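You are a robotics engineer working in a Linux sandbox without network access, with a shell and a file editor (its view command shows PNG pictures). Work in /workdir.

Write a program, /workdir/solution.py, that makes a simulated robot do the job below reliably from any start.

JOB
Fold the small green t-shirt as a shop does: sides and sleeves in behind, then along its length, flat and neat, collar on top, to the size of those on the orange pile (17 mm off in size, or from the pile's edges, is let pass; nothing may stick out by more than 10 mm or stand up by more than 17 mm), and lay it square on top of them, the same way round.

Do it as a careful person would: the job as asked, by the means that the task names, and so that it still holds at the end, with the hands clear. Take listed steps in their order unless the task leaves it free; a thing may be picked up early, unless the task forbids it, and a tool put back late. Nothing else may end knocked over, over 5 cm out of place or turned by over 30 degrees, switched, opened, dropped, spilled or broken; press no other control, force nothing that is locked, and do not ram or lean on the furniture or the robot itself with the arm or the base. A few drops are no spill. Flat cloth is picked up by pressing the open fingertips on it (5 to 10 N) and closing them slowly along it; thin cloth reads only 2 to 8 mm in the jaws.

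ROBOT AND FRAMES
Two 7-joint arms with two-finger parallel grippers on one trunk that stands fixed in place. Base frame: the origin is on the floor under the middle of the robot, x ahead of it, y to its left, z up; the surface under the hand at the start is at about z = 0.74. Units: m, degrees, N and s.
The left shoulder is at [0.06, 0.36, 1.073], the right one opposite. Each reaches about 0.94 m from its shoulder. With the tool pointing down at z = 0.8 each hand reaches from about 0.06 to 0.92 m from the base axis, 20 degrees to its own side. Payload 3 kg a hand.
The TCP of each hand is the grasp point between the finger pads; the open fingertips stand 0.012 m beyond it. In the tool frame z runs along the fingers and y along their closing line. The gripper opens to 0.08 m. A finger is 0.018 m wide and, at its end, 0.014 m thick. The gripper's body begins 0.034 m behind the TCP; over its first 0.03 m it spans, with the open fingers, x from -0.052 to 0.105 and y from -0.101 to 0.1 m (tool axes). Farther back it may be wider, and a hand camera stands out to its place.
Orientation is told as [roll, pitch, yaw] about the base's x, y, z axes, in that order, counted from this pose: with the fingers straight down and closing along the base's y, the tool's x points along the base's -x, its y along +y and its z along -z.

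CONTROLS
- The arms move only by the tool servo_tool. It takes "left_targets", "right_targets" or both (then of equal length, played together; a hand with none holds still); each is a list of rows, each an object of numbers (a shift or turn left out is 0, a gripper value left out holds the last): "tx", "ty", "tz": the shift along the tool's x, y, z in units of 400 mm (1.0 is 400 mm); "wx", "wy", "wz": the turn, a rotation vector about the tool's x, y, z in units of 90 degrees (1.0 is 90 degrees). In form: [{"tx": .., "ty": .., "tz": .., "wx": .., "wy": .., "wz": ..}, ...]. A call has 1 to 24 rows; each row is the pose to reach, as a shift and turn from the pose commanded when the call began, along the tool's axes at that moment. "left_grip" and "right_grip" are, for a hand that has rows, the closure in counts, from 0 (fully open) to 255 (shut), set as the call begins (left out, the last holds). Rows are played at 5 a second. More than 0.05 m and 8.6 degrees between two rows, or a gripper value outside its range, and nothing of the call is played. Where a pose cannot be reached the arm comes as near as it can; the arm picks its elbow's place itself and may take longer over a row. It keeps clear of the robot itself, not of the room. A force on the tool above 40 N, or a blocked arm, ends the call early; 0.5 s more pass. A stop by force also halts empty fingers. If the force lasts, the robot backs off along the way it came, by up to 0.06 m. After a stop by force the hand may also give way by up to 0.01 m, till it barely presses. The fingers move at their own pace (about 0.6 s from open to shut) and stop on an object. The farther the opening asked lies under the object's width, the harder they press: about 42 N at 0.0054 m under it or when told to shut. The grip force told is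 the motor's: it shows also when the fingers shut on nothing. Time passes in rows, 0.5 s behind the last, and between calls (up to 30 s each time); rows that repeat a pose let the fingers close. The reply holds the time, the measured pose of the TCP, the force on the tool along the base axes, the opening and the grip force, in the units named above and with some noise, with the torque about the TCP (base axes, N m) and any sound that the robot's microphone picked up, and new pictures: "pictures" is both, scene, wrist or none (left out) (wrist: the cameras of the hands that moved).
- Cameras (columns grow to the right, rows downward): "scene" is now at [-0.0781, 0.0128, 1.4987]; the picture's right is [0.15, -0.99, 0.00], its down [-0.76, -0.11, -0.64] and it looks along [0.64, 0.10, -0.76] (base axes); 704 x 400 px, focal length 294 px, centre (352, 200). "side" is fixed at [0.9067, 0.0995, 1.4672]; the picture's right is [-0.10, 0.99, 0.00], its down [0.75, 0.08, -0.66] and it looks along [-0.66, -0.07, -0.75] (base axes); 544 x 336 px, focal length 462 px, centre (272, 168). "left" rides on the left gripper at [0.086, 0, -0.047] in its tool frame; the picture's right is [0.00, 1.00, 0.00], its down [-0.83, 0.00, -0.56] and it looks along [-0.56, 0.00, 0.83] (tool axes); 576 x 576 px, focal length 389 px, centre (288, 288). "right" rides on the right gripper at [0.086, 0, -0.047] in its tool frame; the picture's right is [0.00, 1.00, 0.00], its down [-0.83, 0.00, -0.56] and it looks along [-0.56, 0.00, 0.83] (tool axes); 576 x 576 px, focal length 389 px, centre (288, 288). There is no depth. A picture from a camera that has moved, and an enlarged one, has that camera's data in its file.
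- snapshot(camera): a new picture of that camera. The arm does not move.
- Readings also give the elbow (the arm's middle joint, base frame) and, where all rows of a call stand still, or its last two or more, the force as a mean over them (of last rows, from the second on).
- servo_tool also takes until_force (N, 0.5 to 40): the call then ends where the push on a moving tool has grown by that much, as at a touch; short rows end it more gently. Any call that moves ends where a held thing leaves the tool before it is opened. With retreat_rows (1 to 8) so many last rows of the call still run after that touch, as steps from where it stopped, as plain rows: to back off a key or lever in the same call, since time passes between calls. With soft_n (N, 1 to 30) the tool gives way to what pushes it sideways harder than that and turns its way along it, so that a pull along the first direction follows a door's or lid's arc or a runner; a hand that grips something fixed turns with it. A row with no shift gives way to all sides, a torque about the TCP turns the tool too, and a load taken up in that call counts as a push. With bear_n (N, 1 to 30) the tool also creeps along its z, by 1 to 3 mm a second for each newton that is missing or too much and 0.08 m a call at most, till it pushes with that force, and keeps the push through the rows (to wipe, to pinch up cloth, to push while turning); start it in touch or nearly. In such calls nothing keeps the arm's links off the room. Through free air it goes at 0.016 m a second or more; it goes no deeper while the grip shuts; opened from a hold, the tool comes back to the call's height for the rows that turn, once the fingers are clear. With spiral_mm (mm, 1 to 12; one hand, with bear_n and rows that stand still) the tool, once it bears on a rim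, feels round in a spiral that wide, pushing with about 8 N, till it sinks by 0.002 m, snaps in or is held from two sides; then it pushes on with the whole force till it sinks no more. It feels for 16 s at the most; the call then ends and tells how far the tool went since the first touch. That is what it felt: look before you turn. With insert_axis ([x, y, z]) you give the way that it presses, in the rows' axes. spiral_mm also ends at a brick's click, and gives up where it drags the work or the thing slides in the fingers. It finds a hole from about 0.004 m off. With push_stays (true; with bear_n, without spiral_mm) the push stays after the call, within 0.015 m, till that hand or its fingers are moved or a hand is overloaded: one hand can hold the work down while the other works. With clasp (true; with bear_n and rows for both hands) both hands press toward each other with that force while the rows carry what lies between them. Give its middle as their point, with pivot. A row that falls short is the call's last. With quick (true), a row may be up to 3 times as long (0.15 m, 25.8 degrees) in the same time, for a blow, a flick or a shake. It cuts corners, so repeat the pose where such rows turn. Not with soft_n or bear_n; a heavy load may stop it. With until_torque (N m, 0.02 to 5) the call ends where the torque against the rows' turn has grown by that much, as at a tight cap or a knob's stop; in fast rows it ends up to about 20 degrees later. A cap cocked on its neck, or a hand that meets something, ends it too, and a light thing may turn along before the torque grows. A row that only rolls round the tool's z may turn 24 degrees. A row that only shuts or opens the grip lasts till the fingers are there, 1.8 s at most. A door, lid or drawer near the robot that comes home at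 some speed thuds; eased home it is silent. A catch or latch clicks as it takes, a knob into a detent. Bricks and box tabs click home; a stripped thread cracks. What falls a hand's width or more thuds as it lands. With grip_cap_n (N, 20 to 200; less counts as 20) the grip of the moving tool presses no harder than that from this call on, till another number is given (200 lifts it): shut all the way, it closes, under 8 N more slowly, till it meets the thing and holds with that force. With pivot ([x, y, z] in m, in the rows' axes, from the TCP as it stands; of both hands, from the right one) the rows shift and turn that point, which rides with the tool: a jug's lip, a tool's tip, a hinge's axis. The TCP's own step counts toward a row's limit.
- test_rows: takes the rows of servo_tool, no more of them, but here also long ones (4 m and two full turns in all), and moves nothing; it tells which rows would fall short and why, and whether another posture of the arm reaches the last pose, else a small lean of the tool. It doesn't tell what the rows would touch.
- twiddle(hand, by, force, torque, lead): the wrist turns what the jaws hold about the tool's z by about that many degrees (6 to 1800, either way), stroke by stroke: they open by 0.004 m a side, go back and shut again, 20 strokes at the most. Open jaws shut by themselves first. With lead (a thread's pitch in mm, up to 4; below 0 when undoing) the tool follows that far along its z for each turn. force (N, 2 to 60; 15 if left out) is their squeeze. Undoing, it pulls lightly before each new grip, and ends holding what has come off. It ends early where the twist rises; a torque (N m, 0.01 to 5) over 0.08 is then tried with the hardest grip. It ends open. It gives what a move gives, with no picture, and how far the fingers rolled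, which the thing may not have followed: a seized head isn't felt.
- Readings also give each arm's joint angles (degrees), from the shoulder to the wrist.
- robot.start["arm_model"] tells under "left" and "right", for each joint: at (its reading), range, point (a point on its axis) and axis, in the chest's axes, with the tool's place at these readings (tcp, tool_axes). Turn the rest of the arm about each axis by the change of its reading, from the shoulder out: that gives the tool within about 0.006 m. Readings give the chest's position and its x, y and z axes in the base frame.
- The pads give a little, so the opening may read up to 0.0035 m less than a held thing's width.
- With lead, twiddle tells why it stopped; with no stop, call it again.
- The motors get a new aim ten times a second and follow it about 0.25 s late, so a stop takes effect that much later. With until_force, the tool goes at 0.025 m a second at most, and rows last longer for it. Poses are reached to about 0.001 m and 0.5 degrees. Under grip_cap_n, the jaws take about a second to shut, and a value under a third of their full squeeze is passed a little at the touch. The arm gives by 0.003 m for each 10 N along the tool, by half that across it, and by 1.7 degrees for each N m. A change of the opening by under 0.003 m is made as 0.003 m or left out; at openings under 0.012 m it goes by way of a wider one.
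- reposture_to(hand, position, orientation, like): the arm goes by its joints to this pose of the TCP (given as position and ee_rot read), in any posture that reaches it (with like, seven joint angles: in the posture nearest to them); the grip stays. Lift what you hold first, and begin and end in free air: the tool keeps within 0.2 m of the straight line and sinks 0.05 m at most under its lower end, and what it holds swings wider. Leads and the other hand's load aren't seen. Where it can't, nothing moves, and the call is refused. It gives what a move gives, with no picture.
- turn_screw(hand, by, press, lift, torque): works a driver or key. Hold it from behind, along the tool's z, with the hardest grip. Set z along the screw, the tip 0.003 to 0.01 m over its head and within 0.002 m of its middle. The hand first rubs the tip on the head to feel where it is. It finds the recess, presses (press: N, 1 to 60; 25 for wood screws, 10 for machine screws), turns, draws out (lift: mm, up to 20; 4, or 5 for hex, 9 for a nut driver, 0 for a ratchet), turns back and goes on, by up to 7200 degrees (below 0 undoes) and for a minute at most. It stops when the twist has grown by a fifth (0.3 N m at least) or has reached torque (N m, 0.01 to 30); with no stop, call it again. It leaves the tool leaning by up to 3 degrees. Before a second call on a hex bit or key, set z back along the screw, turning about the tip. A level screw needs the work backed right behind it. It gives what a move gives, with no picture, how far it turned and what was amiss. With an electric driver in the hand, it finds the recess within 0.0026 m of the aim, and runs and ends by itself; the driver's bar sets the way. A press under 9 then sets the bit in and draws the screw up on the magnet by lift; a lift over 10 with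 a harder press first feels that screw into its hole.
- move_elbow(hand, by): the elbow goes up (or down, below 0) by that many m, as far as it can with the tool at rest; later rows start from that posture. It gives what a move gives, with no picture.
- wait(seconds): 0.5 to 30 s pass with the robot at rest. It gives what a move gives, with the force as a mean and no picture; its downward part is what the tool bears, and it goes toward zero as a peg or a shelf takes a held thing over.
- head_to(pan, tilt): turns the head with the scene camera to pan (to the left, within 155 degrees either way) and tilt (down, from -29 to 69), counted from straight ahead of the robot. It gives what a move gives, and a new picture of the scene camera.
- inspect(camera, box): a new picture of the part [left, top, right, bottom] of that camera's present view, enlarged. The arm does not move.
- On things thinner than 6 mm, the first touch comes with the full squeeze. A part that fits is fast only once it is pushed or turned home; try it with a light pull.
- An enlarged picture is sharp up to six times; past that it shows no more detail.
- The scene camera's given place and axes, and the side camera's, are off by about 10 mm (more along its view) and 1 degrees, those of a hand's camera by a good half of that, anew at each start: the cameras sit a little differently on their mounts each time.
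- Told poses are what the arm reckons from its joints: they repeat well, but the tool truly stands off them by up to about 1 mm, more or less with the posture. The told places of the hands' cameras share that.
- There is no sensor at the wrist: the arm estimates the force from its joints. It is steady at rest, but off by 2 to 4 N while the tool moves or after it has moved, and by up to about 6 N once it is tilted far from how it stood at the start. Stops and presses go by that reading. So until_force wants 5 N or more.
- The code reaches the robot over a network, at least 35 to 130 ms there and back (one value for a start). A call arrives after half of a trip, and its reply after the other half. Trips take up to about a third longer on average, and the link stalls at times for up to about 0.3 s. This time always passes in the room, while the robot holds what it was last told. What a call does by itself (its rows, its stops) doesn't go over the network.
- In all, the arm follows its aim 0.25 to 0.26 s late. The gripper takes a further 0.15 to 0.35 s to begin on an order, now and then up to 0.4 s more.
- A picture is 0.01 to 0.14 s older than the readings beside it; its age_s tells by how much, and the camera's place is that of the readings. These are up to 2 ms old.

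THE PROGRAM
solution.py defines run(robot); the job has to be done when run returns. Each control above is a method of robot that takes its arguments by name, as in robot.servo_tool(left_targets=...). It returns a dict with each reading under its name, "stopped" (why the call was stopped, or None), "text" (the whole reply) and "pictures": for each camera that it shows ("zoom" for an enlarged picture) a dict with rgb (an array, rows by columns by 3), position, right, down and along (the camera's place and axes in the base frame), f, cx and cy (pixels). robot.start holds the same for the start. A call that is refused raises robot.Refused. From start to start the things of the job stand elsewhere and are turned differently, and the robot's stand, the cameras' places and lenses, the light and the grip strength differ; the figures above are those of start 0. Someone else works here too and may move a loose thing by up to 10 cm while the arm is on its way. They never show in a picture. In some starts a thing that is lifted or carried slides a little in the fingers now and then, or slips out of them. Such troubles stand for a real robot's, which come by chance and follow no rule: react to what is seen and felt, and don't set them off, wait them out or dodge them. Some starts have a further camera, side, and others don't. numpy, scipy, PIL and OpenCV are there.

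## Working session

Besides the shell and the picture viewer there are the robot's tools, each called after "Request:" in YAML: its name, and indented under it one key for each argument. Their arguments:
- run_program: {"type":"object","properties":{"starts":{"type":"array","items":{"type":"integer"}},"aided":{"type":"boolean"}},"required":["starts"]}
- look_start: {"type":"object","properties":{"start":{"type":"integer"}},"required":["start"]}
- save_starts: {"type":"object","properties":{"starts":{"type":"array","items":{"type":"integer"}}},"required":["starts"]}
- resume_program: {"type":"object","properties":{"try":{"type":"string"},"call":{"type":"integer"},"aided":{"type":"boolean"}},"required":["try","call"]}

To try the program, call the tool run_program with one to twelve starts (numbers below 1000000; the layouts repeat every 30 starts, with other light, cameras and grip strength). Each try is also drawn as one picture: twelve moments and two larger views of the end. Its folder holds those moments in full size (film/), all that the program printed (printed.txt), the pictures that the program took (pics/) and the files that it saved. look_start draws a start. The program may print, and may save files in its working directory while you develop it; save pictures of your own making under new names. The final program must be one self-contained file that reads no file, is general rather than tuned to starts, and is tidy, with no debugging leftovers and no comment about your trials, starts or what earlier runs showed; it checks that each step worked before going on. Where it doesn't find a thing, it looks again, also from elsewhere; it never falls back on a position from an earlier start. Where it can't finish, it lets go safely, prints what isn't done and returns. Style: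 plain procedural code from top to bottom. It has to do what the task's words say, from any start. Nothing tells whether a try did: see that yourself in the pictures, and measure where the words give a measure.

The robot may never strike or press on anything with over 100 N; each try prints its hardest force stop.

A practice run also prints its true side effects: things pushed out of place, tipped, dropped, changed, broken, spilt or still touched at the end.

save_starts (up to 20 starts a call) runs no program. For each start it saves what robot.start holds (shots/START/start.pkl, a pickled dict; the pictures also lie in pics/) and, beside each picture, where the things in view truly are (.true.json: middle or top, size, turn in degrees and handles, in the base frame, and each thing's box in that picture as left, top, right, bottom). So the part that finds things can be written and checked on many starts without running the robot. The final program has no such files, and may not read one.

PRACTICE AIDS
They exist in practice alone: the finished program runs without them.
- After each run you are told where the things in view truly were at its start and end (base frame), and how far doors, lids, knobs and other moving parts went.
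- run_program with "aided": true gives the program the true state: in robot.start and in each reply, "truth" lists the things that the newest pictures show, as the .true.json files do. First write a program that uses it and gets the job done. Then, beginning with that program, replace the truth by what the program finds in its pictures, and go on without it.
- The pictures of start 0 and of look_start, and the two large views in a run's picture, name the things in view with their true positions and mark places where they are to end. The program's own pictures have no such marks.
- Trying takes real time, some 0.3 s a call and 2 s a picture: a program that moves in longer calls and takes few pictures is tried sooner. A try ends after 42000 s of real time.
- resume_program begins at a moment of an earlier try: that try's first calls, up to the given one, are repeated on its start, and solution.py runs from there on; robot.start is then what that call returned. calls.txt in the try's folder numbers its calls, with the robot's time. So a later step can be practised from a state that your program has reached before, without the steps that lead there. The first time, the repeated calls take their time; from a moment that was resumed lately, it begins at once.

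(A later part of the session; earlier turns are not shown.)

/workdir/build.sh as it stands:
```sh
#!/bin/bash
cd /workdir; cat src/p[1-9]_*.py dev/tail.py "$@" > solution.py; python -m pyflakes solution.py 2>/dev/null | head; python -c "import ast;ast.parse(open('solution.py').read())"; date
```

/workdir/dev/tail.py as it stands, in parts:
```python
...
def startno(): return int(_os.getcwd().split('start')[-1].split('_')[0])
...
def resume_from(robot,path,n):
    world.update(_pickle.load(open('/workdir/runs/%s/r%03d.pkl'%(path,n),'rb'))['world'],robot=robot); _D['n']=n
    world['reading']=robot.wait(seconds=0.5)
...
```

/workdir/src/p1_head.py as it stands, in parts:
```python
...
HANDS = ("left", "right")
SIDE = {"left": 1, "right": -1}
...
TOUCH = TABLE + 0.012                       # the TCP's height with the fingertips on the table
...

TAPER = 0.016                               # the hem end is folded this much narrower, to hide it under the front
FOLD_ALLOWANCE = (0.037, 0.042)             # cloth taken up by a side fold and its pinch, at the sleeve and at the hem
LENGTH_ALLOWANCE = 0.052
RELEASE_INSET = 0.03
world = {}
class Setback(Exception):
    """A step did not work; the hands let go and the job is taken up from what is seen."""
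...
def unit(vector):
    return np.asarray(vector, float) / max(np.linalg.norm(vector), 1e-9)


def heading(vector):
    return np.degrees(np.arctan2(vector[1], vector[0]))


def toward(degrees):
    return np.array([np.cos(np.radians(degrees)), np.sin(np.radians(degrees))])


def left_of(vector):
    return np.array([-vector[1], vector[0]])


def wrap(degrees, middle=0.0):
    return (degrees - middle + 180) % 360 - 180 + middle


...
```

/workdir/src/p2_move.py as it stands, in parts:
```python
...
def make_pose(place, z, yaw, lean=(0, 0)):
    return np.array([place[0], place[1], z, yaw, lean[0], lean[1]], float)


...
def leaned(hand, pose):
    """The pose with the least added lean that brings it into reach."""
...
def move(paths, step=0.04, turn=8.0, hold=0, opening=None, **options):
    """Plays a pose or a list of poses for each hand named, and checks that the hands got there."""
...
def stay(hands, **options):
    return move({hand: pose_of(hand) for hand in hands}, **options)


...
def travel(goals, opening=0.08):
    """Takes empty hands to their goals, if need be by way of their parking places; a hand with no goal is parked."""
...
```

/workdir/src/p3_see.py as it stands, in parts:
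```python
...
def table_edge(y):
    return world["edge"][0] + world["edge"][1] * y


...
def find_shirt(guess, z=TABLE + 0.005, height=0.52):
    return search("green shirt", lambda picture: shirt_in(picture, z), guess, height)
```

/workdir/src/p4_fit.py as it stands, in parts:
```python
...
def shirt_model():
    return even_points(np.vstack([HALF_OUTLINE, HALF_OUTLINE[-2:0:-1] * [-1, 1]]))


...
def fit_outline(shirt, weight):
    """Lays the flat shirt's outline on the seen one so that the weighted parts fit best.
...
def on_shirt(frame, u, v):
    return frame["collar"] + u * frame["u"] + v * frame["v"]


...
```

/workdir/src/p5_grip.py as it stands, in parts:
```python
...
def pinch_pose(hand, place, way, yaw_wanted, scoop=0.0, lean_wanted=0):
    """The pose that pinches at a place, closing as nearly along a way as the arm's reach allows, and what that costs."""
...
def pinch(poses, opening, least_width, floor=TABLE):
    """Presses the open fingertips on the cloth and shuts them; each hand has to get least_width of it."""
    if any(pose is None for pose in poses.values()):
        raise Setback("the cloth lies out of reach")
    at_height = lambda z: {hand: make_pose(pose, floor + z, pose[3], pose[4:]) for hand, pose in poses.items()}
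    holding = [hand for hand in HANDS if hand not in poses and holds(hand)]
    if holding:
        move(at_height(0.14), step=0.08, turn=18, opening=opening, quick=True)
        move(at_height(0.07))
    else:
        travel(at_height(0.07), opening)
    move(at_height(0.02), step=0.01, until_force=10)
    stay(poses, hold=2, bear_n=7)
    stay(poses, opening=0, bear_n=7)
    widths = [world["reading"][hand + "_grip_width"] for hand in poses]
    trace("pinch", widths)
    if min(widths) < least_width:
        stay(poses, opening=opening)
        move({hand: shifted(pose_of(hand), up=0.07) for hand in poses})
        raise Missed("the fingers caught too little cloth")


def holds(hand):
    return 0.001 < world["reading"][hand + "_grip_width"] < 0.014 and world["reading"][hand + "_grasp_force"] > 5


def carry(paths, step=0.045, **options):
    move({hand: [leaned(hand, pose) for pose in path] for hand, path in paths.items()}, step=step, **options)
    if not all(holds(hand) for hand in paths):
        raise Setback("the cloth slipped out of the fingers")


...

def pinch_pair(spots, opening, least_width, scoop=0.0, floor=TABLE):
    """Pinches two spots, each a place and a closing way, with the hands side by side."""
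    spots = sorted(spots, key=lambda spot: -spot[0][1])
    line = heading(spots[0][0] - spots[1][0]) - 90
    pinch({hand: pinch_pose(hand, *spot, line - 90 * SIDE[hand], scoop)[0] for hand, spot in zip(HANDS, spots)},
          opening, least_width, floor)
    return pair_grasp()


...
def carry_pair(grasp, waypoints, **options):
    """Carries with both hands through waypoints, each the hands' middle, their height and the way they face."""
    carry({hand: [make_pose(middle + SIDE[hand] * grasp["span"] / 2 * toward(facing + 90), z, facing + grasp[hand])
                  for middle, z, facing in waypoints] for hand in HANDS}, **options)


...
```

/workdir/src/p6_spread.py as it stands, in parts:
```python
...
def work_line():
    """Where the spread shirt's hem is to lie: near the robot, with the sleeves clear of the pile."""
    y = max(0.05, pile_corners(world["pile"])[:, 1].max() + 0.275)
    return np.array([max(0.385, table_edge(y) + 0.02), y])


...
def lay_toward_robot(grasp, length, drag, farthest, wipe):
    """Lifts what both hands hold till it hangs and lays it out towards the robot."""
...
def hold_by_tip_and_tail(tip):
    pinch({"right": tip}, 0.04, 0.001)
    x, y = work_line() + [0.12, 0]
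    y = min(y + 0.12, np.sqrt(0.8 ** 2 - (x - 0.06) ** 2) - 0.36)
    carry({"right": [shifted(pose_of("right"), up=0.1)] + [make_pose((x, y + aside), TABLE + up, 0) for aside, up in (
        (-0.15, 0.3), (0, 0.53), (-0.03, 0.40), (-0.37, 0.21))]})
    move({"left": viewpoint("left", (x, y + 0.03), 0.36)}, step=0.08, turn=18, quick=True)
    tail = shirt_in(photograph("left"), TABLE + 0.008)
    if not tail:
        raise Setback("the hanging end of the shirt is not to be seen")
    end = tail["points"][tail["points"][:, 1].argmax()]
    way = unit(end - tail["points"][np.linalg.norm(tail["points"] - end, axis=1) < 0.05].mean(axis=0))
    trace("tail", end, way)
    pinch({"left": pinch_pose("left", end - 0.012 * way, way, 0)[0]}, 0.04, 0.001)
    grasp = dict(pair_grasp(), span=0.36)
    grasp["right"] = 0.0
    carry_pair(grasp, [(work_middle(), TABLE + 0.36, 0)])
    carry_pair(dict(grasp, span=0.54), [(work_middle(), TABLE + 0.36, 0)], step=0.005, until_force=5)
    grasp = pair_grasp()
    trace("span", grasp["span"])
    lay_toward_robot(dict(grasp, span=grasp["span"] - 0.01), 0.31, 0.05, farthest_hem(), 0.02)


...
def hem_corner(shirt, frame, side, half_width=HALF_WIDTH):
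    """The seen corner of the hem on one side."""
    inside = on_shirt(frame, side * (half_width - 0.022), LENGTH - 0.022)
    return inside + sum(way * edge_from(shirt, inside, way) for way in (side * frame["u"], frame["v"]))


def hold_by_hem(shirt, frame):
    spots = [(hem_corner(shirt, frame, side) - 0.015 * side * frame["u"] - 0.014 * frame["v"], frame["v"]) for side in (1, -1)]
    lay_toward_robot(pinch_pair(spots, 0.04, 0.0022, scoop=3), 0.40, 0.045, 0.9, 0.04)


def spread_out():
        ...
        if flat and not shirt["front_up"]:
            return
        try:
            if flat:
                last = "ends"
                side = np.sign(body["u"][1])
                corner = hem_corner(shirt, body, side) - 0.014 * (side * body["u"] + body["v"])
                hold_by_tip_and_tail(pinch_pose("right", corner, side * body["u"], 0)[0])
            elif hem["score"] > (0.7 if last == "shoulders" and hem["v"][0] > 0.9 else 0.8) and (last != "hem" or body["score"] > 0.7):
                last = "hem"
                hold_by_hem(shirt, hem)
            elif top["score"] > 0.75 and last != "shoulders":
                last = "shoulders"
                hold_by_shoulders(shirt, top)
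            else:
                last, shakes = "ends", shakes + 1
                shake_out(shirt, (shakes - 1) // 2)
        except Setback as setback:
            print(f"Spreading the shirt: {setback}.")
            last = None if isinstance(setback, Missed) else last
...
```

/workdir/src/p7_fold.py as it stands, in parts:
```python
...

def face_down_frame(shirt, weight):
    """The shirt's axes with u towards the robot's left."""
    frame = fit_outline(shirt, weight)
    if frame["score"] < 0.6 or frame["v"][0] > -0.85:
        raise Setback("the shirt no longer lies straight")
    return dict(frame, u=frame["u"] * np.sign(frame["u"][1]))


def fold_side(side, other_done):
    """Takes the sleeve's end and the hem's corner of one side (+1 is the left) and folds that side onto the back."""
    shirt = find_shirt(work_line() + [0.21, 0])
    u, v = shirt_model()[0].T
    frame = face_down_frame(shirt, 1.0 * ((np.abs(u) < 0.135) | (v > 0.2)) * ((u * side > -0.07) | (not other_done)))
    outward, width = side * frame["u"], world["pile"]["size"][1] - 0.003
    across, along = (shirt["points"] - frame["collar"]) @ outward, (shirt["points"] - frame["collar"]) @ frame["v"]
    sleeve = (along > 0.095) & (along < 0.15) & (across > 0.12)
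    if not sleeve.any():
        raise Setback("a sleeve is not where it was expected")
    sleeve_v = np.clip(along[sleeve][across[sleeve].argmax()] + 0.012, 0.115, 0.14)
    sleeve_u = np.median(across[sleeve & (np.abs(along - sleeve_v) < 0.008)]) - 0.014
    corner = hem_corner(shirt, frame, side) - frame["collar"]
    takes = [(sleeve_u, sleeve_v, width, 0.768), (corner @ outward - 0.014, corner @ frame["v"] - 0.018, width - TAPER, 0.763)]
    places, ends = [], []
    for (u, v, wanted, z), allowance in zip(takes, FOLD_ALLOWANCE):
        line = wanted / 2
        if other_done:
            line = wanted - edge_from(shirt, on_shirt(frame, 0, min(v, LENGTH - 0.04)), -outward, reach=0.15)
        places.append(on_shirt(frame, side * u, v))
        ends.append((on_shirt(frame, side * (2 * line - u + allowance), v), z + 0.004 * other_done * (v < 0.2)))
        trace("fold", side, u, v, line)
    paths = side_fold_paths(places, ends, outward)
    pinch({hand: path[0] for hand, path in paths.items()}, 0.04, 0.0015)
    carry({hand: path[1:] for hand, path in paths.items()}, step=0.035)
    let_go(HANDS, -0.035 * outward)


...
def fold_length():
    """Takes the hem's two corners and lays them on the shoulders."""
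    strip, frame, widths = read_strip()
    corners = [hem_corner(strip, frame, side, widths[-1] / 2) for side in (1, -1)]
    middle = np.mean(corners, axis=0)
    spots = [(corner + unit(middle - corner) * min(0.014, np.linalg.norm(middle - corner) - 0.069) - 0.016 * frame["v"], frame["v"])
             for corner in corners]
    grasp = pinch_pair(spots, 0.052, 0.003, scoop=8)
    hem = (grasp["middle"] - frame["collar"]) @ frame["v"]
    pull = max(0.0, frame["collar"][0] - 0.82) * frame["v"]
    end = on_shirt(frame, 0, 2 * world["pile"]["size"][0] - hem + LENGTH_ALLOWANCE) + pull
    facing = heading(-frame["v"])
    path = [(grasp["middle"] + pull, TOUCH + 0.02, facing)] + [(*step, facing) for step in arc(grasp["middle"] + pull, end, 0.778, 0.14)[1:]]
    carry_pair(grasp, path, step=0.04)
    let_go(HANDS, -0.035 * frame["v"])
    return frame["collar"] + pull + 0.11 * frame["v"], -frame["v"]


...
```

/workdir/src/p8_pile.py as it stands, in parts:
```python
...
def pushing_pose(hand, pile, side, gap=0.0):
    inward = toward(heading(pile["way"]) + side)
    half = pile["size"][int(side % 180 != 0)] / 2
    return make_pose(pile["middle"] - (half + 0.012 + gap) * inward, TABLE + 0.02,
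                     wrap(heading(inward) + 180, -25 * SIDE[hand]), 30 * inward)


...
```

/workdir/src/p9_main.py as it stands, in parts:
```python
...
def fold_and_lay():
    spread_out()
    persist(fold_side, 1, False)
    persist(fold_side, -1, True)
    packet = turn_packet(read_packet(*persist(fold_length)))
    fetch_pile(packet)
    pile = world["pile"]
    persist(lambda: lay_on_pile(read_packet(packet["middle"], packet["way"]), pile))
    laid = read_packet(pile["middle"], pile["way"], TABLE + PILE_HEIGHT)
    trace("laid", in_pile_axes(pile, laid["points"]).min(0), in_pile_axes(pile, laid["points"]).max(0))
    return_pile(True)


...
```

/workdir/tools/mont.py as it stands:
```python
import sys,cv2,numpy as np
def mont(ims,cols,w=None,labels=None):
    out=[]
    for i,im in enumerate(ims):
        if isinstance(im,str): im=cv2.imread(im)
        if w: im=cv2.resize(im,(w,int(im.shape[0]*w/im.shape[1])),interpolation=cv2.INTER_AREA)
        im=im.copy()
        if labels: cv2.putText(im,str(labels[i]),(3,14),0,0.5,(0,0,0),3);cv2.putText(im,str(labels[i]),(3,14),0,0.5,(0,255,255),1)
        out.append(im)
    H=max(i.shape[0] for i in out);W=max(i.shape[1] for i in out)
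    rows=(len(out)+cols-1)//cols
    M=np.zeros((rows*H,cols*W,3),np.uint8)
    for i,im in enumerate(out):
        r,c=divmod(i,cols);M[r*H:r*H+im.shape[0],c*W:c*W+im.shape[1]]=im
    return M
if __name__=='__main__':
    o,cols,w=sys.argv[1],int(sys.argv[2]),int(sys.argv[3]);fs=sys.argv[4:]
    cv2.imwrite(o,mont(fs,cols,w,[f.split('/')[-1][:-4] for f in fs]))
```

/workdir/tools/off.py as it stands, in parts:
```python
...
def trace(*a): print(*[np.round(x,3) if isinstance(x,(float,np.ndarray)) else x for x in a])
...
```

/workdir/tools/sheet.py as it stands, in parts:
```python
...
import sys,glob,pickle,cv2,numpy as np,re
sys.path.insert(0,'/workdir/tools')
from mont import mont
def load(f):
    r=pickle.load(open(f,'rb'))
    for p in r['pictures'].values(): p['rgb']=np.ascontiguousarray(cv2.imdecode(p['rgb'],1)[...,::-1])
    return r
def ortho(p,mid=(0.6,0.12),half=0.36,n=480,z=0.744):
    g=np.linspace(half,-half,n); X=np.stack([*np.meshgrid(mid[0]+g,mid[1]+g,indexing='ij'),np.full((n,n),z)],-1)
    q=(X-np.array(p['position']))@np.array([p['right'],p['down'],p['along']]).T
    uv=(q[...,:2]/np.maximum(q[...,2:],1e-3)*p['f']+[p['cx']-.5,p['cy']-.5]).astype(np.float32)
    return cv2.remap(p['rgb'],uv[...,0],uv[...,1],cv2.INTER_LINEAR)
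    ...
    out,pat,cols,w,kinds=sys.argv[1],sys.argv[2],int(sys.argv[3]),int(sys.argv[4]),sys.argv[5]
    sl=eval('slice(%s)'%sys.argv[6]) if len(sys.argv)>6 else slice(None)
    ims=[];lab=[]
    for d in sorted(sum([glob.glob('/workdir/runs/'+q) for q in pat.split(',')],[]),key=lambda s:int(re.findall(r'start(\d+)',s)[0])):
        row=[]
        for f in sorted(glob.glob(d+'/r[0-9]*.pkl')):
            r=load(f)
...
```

View /tmp/l.png

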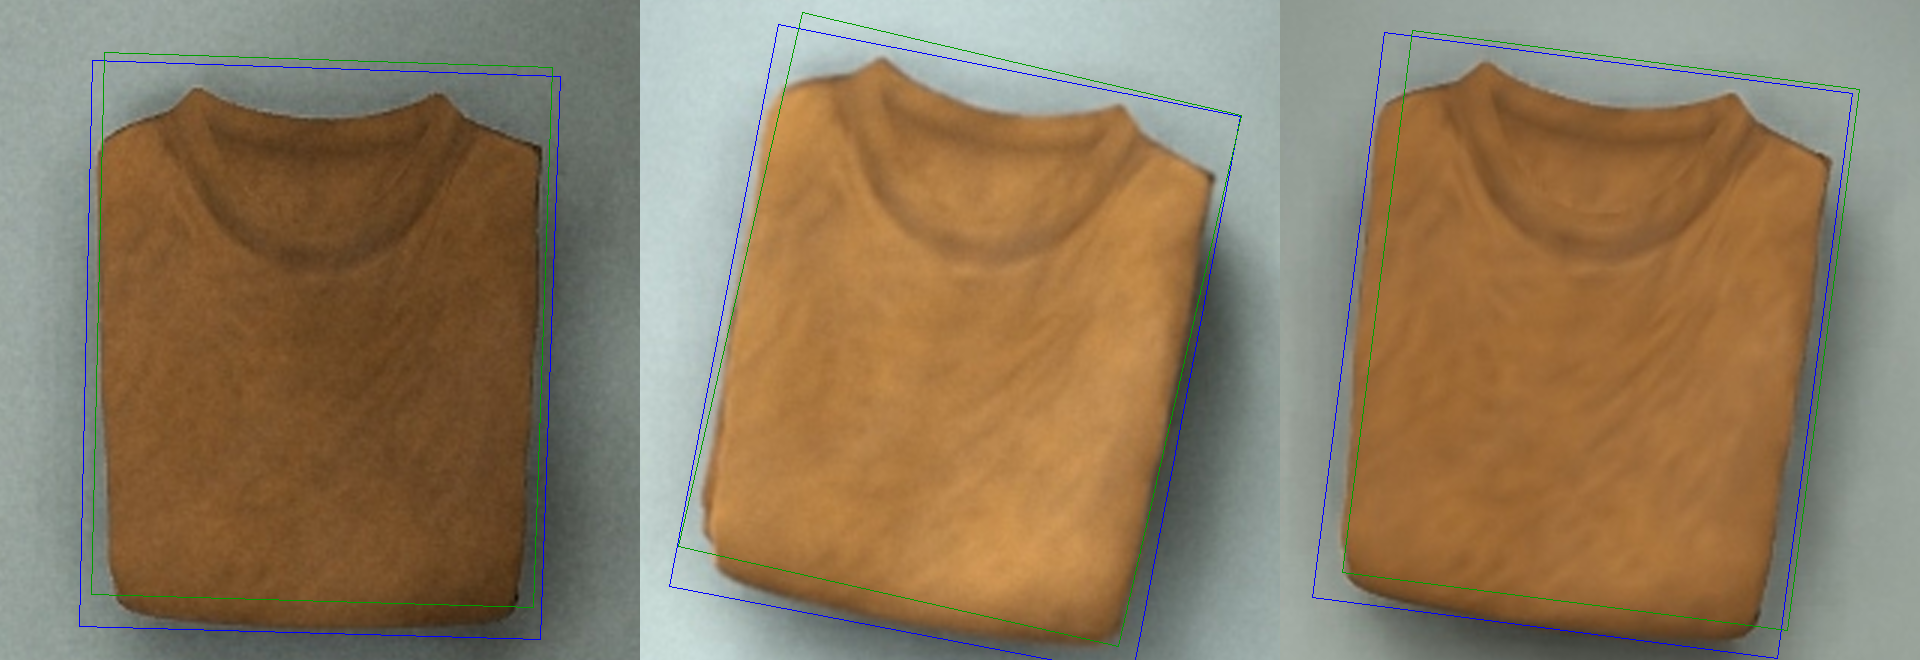

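```bash
cd /workdir && cp -r src src_020 && python - <<'EOF'
import re
def sub(f,a,b,n=1):
    s=open(f).read(); assert s.count(a)>=1,(f,a); open(f,'w').write(s.replace(a,b) if n==0 else s.replace(a,b,n))
g='src/p5_grip.py'
sub(g,'''    stay(poses, opening=0, bear_n=7)
''','''    stay(poses, opening=0, bear_n=7)
    if not all(holds(hand) for hand in poses):
        stay(poses, hold=3, bear_n=7)
''')
sub(g,'''0.001 < world["reading"][hand + "_grip_width"] < 0.014 and world["reading"][hand + "_grasp_force"] > 5''','''0.001 < world["reading"][hand + "_grip_width"] < 0.015''')
sub(g,'''def pinch_pair(spots''','''def splay(span):
    """How far hands that work this close together lean their wrists apart."""
    return np.clip(200 * (0.2 - span), 0, 16)


def pinch_pair(spots''')
sub(g,'''    line = heading(spots[0][0] - spots[1][0]) - 90
    pinch({hand: pinch_pose(hand, *spot, line - 90 * SIDE[hand], scoop)[0] for hand, spot in zip(HANDS, spots)},
          opening, least_width, floor)''','''    line = spots[0][0] - spots[1][0]
    pinch({hand: pinch_pose(hand, *spot, heading(line) - 90 - 90 * SIDE[hand], scoop, splay(np.linalg.norm(line)))[0]
           for hand, spot in zip(HANDS, spots)}, opening, least_width, floor)''')
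sub(g,'''    carry({hand: [make_pose(middle + SIDE[hand] * grasp["span"] / 2 * toward(facing + 90), z, facing + grasp[hand])
                  for middle, z, facing in waypoints] for hand in HANDS}, **options)''','''    paths = {hand: [] for hand in HANDS}
    for middle, z, facing in waypoints:
        for hand in HANDS:
            outward = SIDE[hand] * toward(facing + 90)
            paths[hand].append(make_pose(middle + grasp["span"] / 2 * outward, z, facing + grasp[hand], -splay(grasp["span"]) * outward))
    carry(paths, **options)''')
s='src/p6_spread.py'
sub(s,'''max(0.385, table_edge(y) + 0.02)''','''max(0.37 + y / 3, table_edge(y) + 0.02)''')
sub(s,'''(x, y + 0.03), 0.36)''','''(x, y - 0.06), 0.36)''')
sub(s,'''def hold_by_hem(shirt, frame):
    spots = [(hem_corner(shirt, frame, side) - 0.015 * side * frame["u"] - 0.014 * frame["v"], frame["v"]) for side in (1, -1)]
    lay_toward_robot(pinch_pair(spots, 0.04, 0.0022, scoop=3), 0.40, 0.045, 0.9, 0.04)
''','''def far_corners(shirt):
    """The two far corners of a shirt that was trailed towards the robot, if they lie a hem's width apart."""
    corners = [shirt["points"][(shirt["points"] @ [1, side]).argmax()] for side in (1, -1)]
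    return corners if 0.27 < np.linalg.norm(corners[0] - corners[1]) < 0.34 else None


def hold_by_hem(shirt, corners):
    """Hangs the shirt from the corners of its hem and lays it out with the hem towards the robot."""
    across = unit(corners[0] - corners[1])
    outward = left_of(across) * np.sign(left_of(across) @ (corners[0] - shirt["middle"]))
    spots = [(corner - 0.015 * side * across - 0.014 * outward, outward) for corner, side in zip(corners, (1, -1))]
    lay_toward_robot(pinch_pair(spots, 0.04, 0.0017, scoop=3), 0.40, 0.045, 0.9, 0.04)
''')
sub(s,'''            elif hem["score"] > (0.7 if last == "shoulders" and hem["v"][0] > 0.9 else 0.8) and (last != "hem" or body["score"] > 0.7):
                last = "hem"
                hold_by_hem(shirt, hem)
''','''            elif hem["score"] > 0.8 and (last != "hem" or body["score"] > 0.7):
                last = "hem"
                hold_by_hem(shirt, [hem_corner(shirt, hem, side) for side in (1, -1)])
            elif last == "shoulders" and far_corners(shirt):
                last = "hem"
                hold_by_hem(shirt, far_corners(shirt))
''')
f='src/p7_fold.py'
sub(f,'''world["pile"]["size"][1] - 0.003''','''world["pile"]["size"][1] - WIDTH_GAIN''')
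sub(f,'''np.linalg.norm(middle - corner) - 0.069''','''np.linalg.norm(middle - corner) - 0.056''')
sub(f,'''0.052, 0.003, scoop=8''','''0.052, 0.0025, scoop=8''')
h='src/p1_head.py'
sub(h,'TAPER = 0.016 ','WIDTH_GAIN = 0.014                          # the packet spreads by this much when it is turned over\nTAPER = 0.022 ')
sub(h,'LENGTH_ALLOWANCE = 0.052','LENGTH_ALLOWANCE = 0.018')
EOF
cat > dev/x4.py <<'EOF'
def brush(z,u0=0.10,u1=0.27,v0=0.105,v1=0.165,opening=0.03,sides=(1,-1)):
    shirt = find_shirt(work_line() + [0.21, 0])
    u, v = shirt_model()[0].T
    frame = face_down_frame(shirt, 1.0 * ((np.abs(u) < 0.135) | (v > 0.2)))
    paths={}
    for hand in HANDS:
        s=SIDE[hand]
        if s not in sides: continue
        a,b=on_shirt(frame,s*u0,v0),on_shirt(frame,s*u1,v1)
        yaw=wrap(heading(a-b),-90*s)
        paths[hand]=[leaned(hand,make_pose(p,h,yaw)) for p,h in ((a,0.82),(a,z),(b,z),(b,0.83))]
    trace('brush',paths)
    travel({h:p[0] for h,p in paths.items()},opening)
    move({h:p[1] for h,p in paths.items()},step=0.015)
    move({h:p[2] for h,p in paths.items()},step=0.015)
    move({h:p[3] for h,p in paths.items()},step=0.03)
def look():
    shirt = find_shirt(work_line() + [0.21, 0]); trace('fold',1,0)
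def experiment(robot):
    resume_from(robot,*{66:('020_start66',137),62:('020_start62',125),76:('020_start76',127)}[startno()])
    for z in (0.760,0.757,0.7545):
        brush(z); look()
EOF
./build.sh dev/x4.py; sed -n 130,140p runs/020_start66/calls.txt
```

```text
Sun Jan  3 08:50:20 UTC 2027
130 228.7 s servo_tool
131 232.6 s servo_tool
132 233.8 s servo_tool
133 236.1 s servo_tool
134 239.0 s servo_tool
135 239.1 s snapshot
136 240.9 s servo_tool
137 241.0 s snapshot
138 241.4 s test_rows
139 241.5 s test_rows
140 244.9 s servo_tool
```

Request:
resume_program:
  try: "020_start66"
  call: 137
  aided: true

```text
start 66: the program ran to its end; ended at 296 s after 33 calls; force stops 0; side effects: none; picture: runs/021_start66/film.png
truly, at the start (base frame, m): small green t-shirt middle [0.697, -0.148, 0.766], its own corners (two of the hem, then the upper outer ends) [[0.713, -0.158, 0.741], [0.691, -0.095, 0.741], [0.676, -0.056, 0.745], [0.748, -0.233, 0.741]], the middle of its top edge [0.718, -0.035, 0.741], 24% lying open; folded orange t-shirt middle [0.702, -0.459, 0.771], turned -100.0 degrees; folded orange t-shirt middle [0.712, -0.461, 0.75], turned -103.0 degrees
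truly, at the end (base frame, m): small green t-shirt middle [0.645, 0.153, 0.744], its own corners (two of the hem, then the upper outer ends) [[0.495, -0.061, 0.753], [0.41, 0.215, 0.741], [0.69, 0.424, 0.744], [0.793, -0.054, 0.745]], the middle of its top edge [0.824, 0.204, 0.742], 93% lying open; folded orange t-shirt middle [0.702, -0.459, 0.771], turned -100.0 degrees; folded orange t-shirt middle [0.712, -0.461, 0.75], turned -103.0 degrees
```

```bash
cd /workdir && cat > tools/seq.py <<'EOF'
# seq.py out pat width cols half [slice]: close top views of every look-down picture of the runs
import sys;sys.path.insert(0,'/workdir/tools')
from sheet import *
out,pat=sys.argv[1],sys.argv[2]; w=int(sys.argv[3]); cols=int(sys.argv[4]); half=float(sys.argv[5]); sl=eval('slice(%s)'%sys.argv[6]) if len(sys.argv)>6 else slice(None)
al=[]
for d in sorted(sum([glob.glob('/workdir/runs/'+q) for q in pat.split(',')],[]),key=lambda s:(int(re.findall(r'start(\d+)',s)[0]),s)):
    row=[]
    for f in sorted(glob.glob(d+'/r[0-9]*.pkl')):
        r=load(f)
        if 'find_shirt' not in r['who'] and 'look' not in r['who']: continue
        p=list(r['pictures'].values())[0]
        t=[t for t in r.get('truth') or [] if 'green' in t['name']]
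        mid=t[0]['centre'][:2] if t else (p['position'][0],p['position'][1])
        im=ortho(p,mid,half,700,z=0.745 if not t else t[0]['centre'][2])[...,::-1]; im=np.clip(im*(200/max(np.percentile(im,85),50)),0,255).astype(np.uint8)
        row.append((im,d.split('/')[-1].replace('_start','/')+':'+f[-7:-4]+(' z%.3f'%t[0]['top_z'] if t else '')))
    al+=row[sl]
cv2.imwrite(out,mont([a for a,b in al],cols,w,[b for a,b in al]))
EOF
python tools/seq.py /tmp/l.png '021_*' 330 6 0.28; grep -v "  q \|T green\|T orange" runs/021_start66/log.txt | cut -c1-220 | head -14
```

```text
[138] t=242.1 w=1160 resume_from<experiment<run<<module><_run_code l:[0.5672,0.0508,1.173][0.,34,-180] F[1,1,1] w0.0801 r:[0.4003,-0.5193,1.05][0.,-0.,60] F[1,0.,-2] w0.0801 
[139] t=243.4 w=1161 travel<look_down<search<find_shirt l:[0.5672,0.0497,1.172][0.,34,180] F[1,1,0.] w0.0801 r:[0.3999,-0.5202,1.05][0.,0.,60] F[0.,0.,-2] w0.0801 
[140] t=243.4 w=1162 photograph<look_down<search<find_shirt<brush 
# 140 brush {'left': [array([  0.75941152,   0.15803781,   0.82      , -70.18121099,
         0.        ,   0.        ]), array([  0.75941152,   0.15803781,   0.76      , -70.18121099,
         0.        ,   0.        ]), array([  0.69828906,   0.32763747,   0.76      , -70.18121099,
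         0.        ,   0.        ]), array([  0.69828906,   0.32763747,   0.83      , -70.18121099,
         0.        ,   0.        ])], 'right': [array([ 7.60733616e-01, -4.19578183e-02,  8.20000000e-01,  7.09387194e+01,
        0.00000000e+00,  0.00000000e+00]), array([ 7.60733616e-01, -4.19578183e-02,  7.60000000e-01,  7.09387194e+01,
        1.82119587e+00,  8.26586727e-01]), array([ 0.70185871, -0.21235073,  0.76      , 70.93871936,  0.        ,
        0.        ]), array([ 0.70185871, -0.21235073,  0.83      , 70.93871936,  0.        ,
        0.        ])]}
[141] t=247.5 w=1165 travel<brush<experiment<run l:[0.7615,0.159,0.8211][0.,0.,-70] F[2,-0.,0.] w0.0297 r:[0.7594,-0.0401,0.8218][0.,0.,71] F[-0.,-1,0.] w0.0297 
[142] t=249.1 w=1169 brush<experiment<run<<module> l:[0.7586,0.1587,0.7603][0.,0.,-70] F[1,1,1] w0.0297 r:[0.7611,-0.0428,0.7593][-2,-1,71] F[-1,-1,-1] w0.0297 
```

View /tmp/l.png

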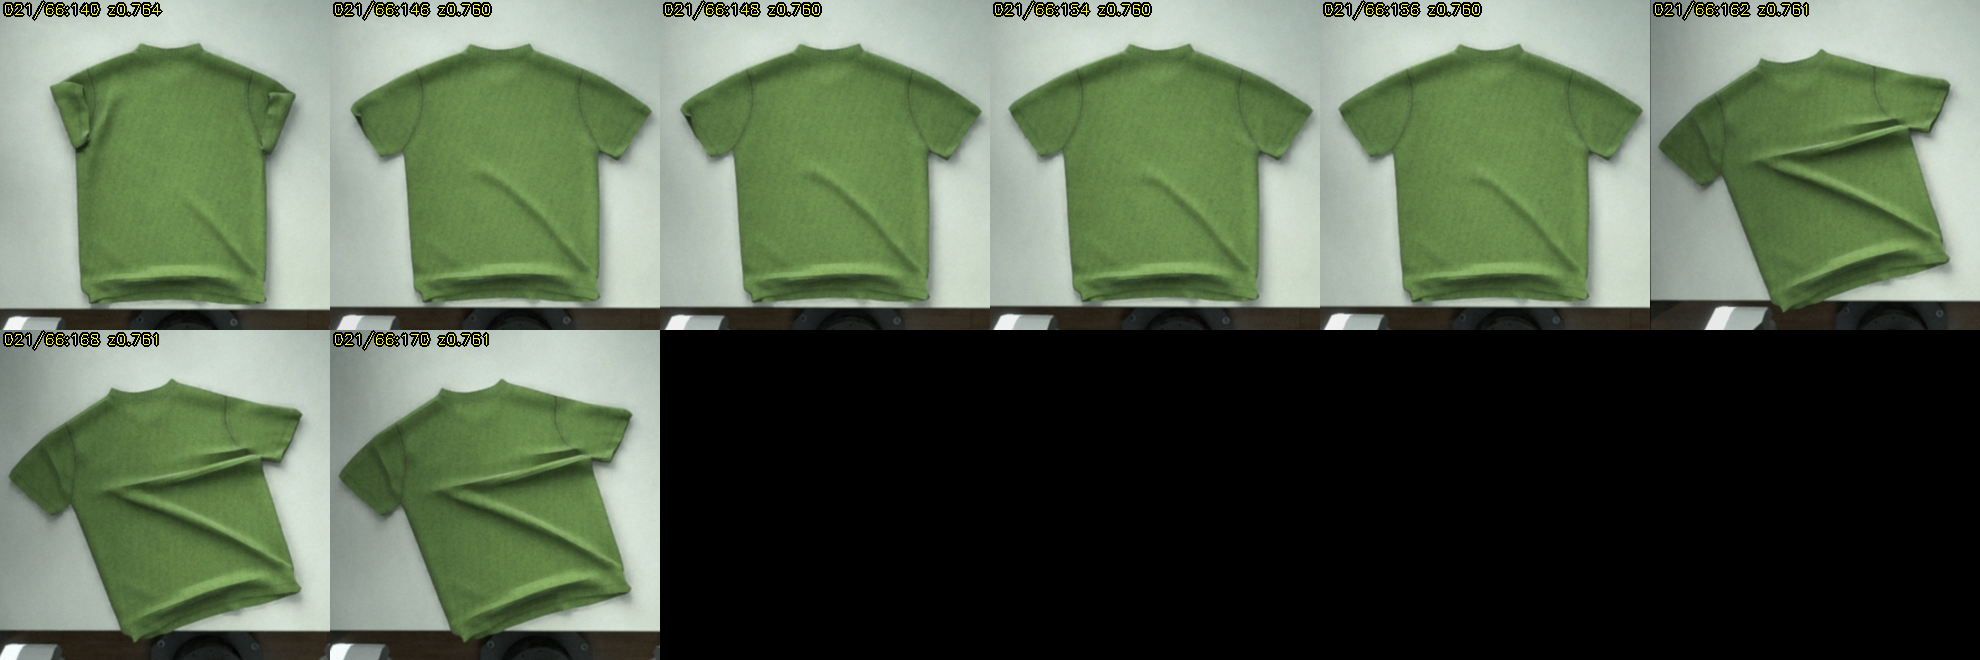

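```bash
cd /workdir && python - <<'EOF'
def sub(f,a,b,n=1):
    s=open(f).read(); assert s.count(a)>=1,(f,a); open(f,'w').write(s.replace(a,b) if n==0 else s.replace(a,b,n))
f='src/p7_fold.py'
sub(f,'''def face_down_frame(shirt, weight):
    """The shirt's axes with u towards the robot's left."""
    frame = fit_outline(shirt, weight)
    if frame["score"] < 0.6 or frame["v"][0] > -0.85:
        raise Setback("the shirt no longer lies straight")
    return dict(frame, u=frame["u"] * np.sign(frame["u"][1]))


def fold_side(side, other_done):
    """Takes the sleeve's end and the hem's corner of one side (+1 is the left) and folds that side onto the back."""
    shirt = find_shirt(work_line() + [0.21, 0])
    u, v = shirt_model()[0].T
    frame = face_down_frame(shirt, 1.0 * ((np.abs(u) < 0.135) | (v > 0.2)) * ((u * side > -0.07) | (not other_done)))
''','''def read_face_down(folded_side=0):
    """The spread shirt's outline and its axes, with u towards the robot's left."""
    shirt = find_shirt(work_line() + [0.21, 0])
    u, v = shirt_model()[0].T
    frame = fit_outline(shirt, 1.0 * ((np.abs(u) < 0.135) | (v > 0.2)) * (u * folded_side < 0.07))
    if frame["score"] < 0.6 or frame["v"][0] > -0.85:
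        raise Setback("the shirt no longer lies straight")
    return shirt, dict(frame, u=frame["u"] * np.sign(frame["u"][1]))


def brush(frame, start, end, opening):
    """Strokes from (u, v) to (u, v) on the shirt's left and likewise on its right, so high that only raised cloth is met."""
    paths = {}
    for hand in HANDS:
        first, last = (on_shirt(frame, SIDE[hand] * u, v) for u, v in (start, end))
        yaw = wrap(heading(first - last), -60 * SIDE[hand])
        paths[hand] = [leaned(hand, make_pose(place, TOUCH + up, yaw)) for place, up in ((first, 0.06), (first, 0.007), (last, 0.007), (last, 0.07))]
    travel({hand: path[0] for hand, path in paths.items()}, opening)
    move({hand: path[1:] for hand, path in paths.items()}, step=0.015)


def smooth_sleeves():
    brush(read_face_down()[1], (0.10, 0.105), (0.26, 0.16), 0.03)


def fold_side(side, other_done):
    """Takes the sleeve's end and the hem's corner of one side (+1 is the left) and folds that side onto the back."""
    shirt, frame = read_face_down(-side * other_done)
''')
sub('src/p8_pile.py','TABLE + 0.02,','TOUCH + 0.005,')
sub('src/p9_main.py','    spread_out()\n','    spread_out()\n    smooth_sleeves()\n')
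EOF
cat > dev/x4.py <<'EOF'
def experiment(robot):
    global spread_out, smooth_sleeves
    resume_from(robot,*{66:('020_start66',137)}[startno()])
    smooth_sleeves()
    brush(read_face_down()[1], (0.11, 0.3), (0.12, 0.46), 0.05)
    spread_out=smooth_sleeves=lambda:0
    fold_and_lay()
EOF
./build.sh dev/x4.py
```

```text
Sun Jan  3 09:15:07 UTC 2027
```

Request:
resume_program:
  try: "020_start66"
  call: 137
  aided: true

```text
start 66: the program ran to its end; ended at 307 s after 29 calls; force stops 0; side effects: baking tee is still touched; picture: runs/022_start66/film.png
truly, at the start (base frame, m): small green t-shirt middle [0.697, -0.148, 0.766], its own corners (two of the hem, then the upper outer ends) [[0.713, -0.158, 0.741], [0.691, -0.095, 0.741], [0.676, -0.056, 0.745], [0.748, -0.233, 0.741]], the middle of its top edge [0.718, -0.035, 0.741], 24% lying open; folded orange t-shirt middle [0.702, -0.459, 0.771], turned -100.0 degrees; folded orange t-shirt middle [0.712, -0.461, 0.75], turned -103.0 degrees
truly, at the end (base frame, m): small green t-shirt middle [0.641, 0.032, 0.756], its own corners (two of the hem, then the upper outer ends) [[0.427, -0.028, 0.793], [0.425, 0.056, 0.756], [0.746, -0.017, 0.762], [0.733, -0.036, 0.852]], the middle of its top edge [0.839, 0.062, 0.742], 54% lying open; folded orange t-shirt middle [0.712, -0.461, 0.75], turned -103.0 degrees; folded orange t-shirt middle [0.702, -0.459, 0.771], turned -100.0 degrees
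```

```bash
cd /workdir; python tools/brief.py '022_*' fold; python tools/res.py '022_*'; python tools/seq.py /tmp/l.png '022_*' 480 4 0.25; grep -A12 EXC runs/022*/log.txt | tail -8
```

```text
66) 148:fold 1 231 115 84 148:fold 1 140 413 73 p40,23 159:fold -1 224 131 88 159:fold -1 147 412 72 p42,33 short(joint 1 at its end (1 is at th) !!EXC
66) 
    fold_and_lay()
    ~~~~~~~~~~~~^^
  File "solution.py", line 1092, in fold_and_lay
    persist(fold_side, -1, True)
    ~~~~~~~^^^^^^^^^^^^^^^^^^^^^
  File "solution.py", line 1082, in persist
    return step(*arguments)
  File "solution.py", line 863, in fold_side
```

View /tmp/l.png

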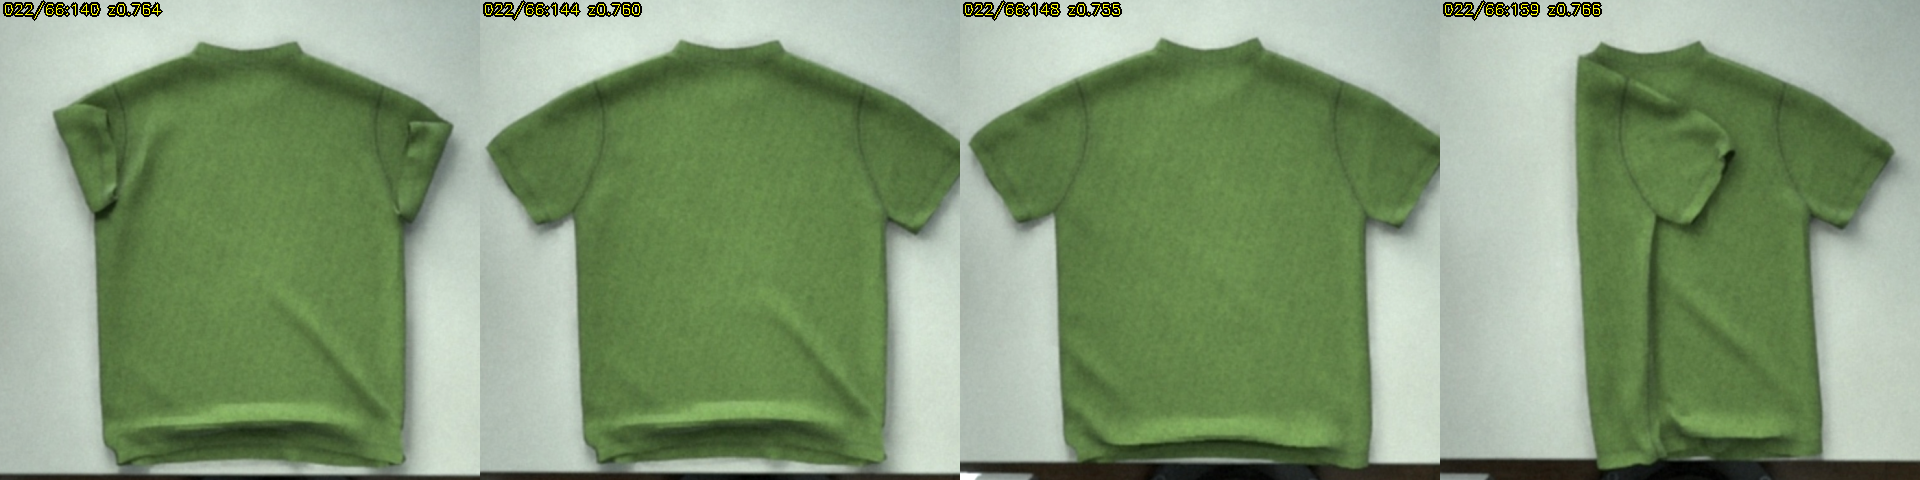

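```bash
cd /workdir; grep -v "T green\|T orange" runs/022_start66/log.txt | cut -c1-260 | sed -n '/^\[144\]/,/EXC/p'
```

```text
[144] t=255.0 w=23 photograph<look_down<search<find_shirt<read_face_down 
[145] t=259.8 w=26 travel<brush<experiment<run l:[0.5646,0.1674,0.8132][0.,-0.,-4] F[-0.,1,-0.] w0.0499 r:[0.5649,-0.0535,0.8132][0.,0.,3] F[1,1,-1] w0.0499 
    q [-3,27,22,128,-21,28,32] [47,31,-15,118,15,32,18]
[146] t=265.1 w=43 brush<experiment<run<<module> l:[0.4046,0.1768,0.8209][0.,0.,-4] F[0.,0.,1] w0.0499 r:[0.4042,-0.064,0.8222][0.,0.,4] F[1,1,-1] w0.0499 
    q [-2,8,27,157,-14,16,34] [59,14,-16,146,11,21,29]
[147] t=268.2 w=44 travel<look_down<search<find_shirt l:[0.5677,0.0502,1.174][-0.,34,180] F[0.,1,-0.] w0.0801 r:[0.3998,-0.5188,1.051][0.,0.,60] F[-1,-0.,-0.] w0.0801 
    q [13,-9,21,122,-25,39,-130] [33,-48,-52,148,-38,71,-53]
[148] t=268.2 w=45 photograph<look_down<search<find_shirt<read_face_down 
# 148 fold 1 0.2306 0.115 0.0844
# 148 fold 1 0.1405 0.4126 0.0734
[149] t=268.2 w=46 all_in_reach<<genexpr><side_fold_paths<fold_side<persist l:[0.5677,0.0502,1.174][-0.,34,180] F[0.,1,-0.] w0.0801 r:[0.3998,-0.5188,1.051][0.,0.,60] F[-1,-0.,-0.] w0.0801 
    TXT left hand would fall short: row 1, 2, 3, 4, 5, 6, 7, 8, 9, 10, 11 (row 1: joint 7 at its end (1 is at the shoulder); short by 0.263 m and 97.0 degrees; another posture of the arm reaches the last pose)
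[150] t=268.2 w=46 all_in_reach<<genexpr><side_fold_paths<fold_side<persist l:[0.5677,0.0502,1.174][-0.,34,180] F[0.,1,-0.] w0.0801 r:[0.3998,-0.5188,1.051][0.,0.,60] F[-1,-0.,-0.] w0.0801 
    TXT every row is in reach
[151] t=273.2 w=48 travel<pinch<fold_side<persist l:[0.7369,0.2878,0.8094][0.,0.,-179] F[1,-0.,0.] w0.04 r:[0.4425,0.1939,0.8093][-0.,-20,1] F[-2,1,-0.] w0.04 
    q [-4,44,11,95,-11,42,-166] [70,40,-14,106,-20,26,76]
[152] t=276.5 w=57 pinch<fold_side<persist<fold_and_lay l:[0.7379,0.2869,0.7593][0.,0.,-180] F[1,-1,0.] w0.04 r:[0.4419,0.1959,0.7606][0.,-20,1] F[-0.,1,1] w0.04 
    q [-3,50,10,93,-13,38,-166] [70,47,-14,103,-20,22,78]
[153] t=277.6 w=63 stay<pinch<fold_side<persist l:[0.7391,0.2875,0.7548][0.,-0.,-180] F[0.,0.,5] w0.04 r:[0.443,0.196,0.7566][0.,-20,1] F[1,1,3] w0.04 
    q [-3,50,10,92,-13,39,-166] [70,48,-14,103,-20,22,78]
[154] t=279.4 w=75 stay<pinch<fold_side<persist l:[0.7392,0.2863,0.7547][0.,0.,-180] F[2,-1,7] w0.004 r:[0.4439,0.1961,0.7565][0.,-20,0.] F[1,0.,7] w0.0024 
    q [-3,50,10,92,-13,38,-166] [69,48,-14,102,-19,22,78]
# 154 pinch [0.004,0.0024]
[155] t=283.2 w=101 carry<fold_side<persist<fold_and_lay l:[0.7393,0.0327,0.7639][-0.,-0.,-180] F[1,1,2] w0.004 r:[0.4417,0.1029,0.7598][-0.,-20,0.] F[0.,-0.,1] w0.0024 
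    q [16,63,14,67,-16,52,-147] [70,40,-19,120,-24,12,79]
[156] t=284.3 w=109 stay<let_go<fold_side<persist l:[0.7392,0.0331,0.7627][-0.,-0.,-180] F[1,1,1] w0.0198 r:[0.4417,0.1026,0.7596][-0.,-20,0.] F[-0.,-1,1] w0.0205 
    q [16,63,14,67,-16,52,-147] [70,40,-19,120,-24,12,79]
[157] t=285.9 w=117 let_go<fold_side<persist<fold_and_lay l:[0.7397,-0.0013,0.8221][-0.,-0.,-180] F[2,-0.,0.] w0.0198 r:[0.4425,0.0665,0.819][-0.,-20,0.] F[1,1,-2] w0.0196 
    q [20,60,13,63,-13,59,-146] [71,28,-22,129,-26,13,76]
[158] t=288.9 w=119 travel<look_down<search<find_shirt l:[0.5677,0.0482,1.175][0.,34,-180] F[1,1,0.] w0.0799 r:[0.4009,-0.5188,1.051][-0.,0.,60] F[-1,-0.,0.] w0.0799 
    q [12,-8,22,122,-25,40,-130] [37,-52,-55,148,-42,74,-50]
[159] t=288.9 w=120 photograph<look_down<search<find_shirt<read_face_down 
# 159 fold -1 0.2235 0.1311 0.0881
# 159 fold -1 0.1474 0.4115 0.0721
[160] t=288.9 w=121 all_in_reach<<genexpr><side_fold_paths<fold_side<persist l:[0.5677,0.0482,1.175][0.,34,-180] F[1,1,0.] w0.0799 r:[0.4009,-0.5188,1.051][-0.,0.,60] F[-1,-0.,0.] w0.0799 
    TXT left hand would fall short: row 1, 2, 3, 4, 5, 6, 7, 8, 9, 10, 11 (row 1: joint 7 at its end (1 is at the shoulder); short by 0.103 m and 58.0 degrees; another posture of the arm reaches the last pose)
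    TXT right hand would fall short: row 10, 11 (row 10: the arm would meet the other arm; short by 0.033 m and 5.0 degrees; another posture of the arm reaches the last pose)
[161] t=288.9 w=122 all_in_reach<<genexpr><side_fold_paths<fold_side<persist l:[0.5677,0.0482,1.175][0.,34,-180] F[1,1,0.] w0.0799 r:[0.4009,-0.5188,1.051][-0.,0.,60] F[-1,-0.,0.] w0.0799 
    TXT left hand would fall short: row 1, 2, 3, 4, 5, 6, 7, 8, 9, 10, 11 (row 1: joint 7 at its end (1 is at the shoulder); short by 0.103 m and 58.0 degrees; another posture of the arm reaches the last pose)
    TXT right hand would fall short: row 10, 11 (row 10: the arm would meet the other arm; short by 0.018 m and 3.0 degrees; another posture of the arm reaches the last pose)
[162] t=294.2 w=124 travel<pinch<fold_side<persist l:[0.4423,-0.0908,0.8094][0.,-20,2] F[0.,-0.,1] w0.0398 r:[0.7254,-0.1564,0.8107][0.,0.,2] F[-0.,0.,-0.] w0.0398 
    q [33,31,17,121,-59,28,101] [156,-64,-126,87,-57,60,43]
[163] t=297.6 w=131 pinch<fold_side<persist<fold_and_lay l:[0.4434,-0.0929,0.7608][0.,-20,2] F[0.,1,-0.] w0.0398 r:[0.7258,-0.1588,0.7597][0.,0.,2] F[1,-0.,-1] w0.0398 
    q [36,38,13,117,-64,25,107] [157,-69,-128,85,-61,58,44]
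[164] t=298.8 w=136 stay<pinch<fold_side<persist l:[0.446,-0.0933,0.7565][0.,-20,2] F[-1,2,6] w0.04 r:[0.7269,-0.1591,0.7546][0.,0.,2] F[-1,0.,6] w0.0398 
    q [36,39,12,116,-64,25,106] [157,-70,-128,84,-61,57,44]
[165] t=304.3 w=161 stay<pinch<fold_side<persist l:[0.4465,-0.0925,0.7565][-0.,-20,2] F[-0.,2,7] w0.0033 r:[0.727,-0.1575,0.7547][0.,-0.,2] F[0.,2,7] w0.0042 
    q [36,39,12,116,-65,25,107] [157,-70,-128,84,-61,57,44]
# 165 pinch [0.0042,0.0033]
[166] t=306.7 w=175 carry<fold_side<persist<fold_and_lay l:[0.4403,-0.0276,0.8004][-0.,-20,2] F[1,0.,1] w0.0033 r:[0.7213,-0.0289,0.8554][-0.,0.,2] F[1,-1,-1] w0.004 
    TXT right hand out of reach, approached as far as the arm can: row 9 (row 9: joint 1 at its end (1 is at the shoulder); short by 0.009 m and 0.0 degrees)
    q [31,27,12,129,-65,21,104] [164,-91,-90,72,-91,90,53]
# EXC Traceback (most recent call last):
```

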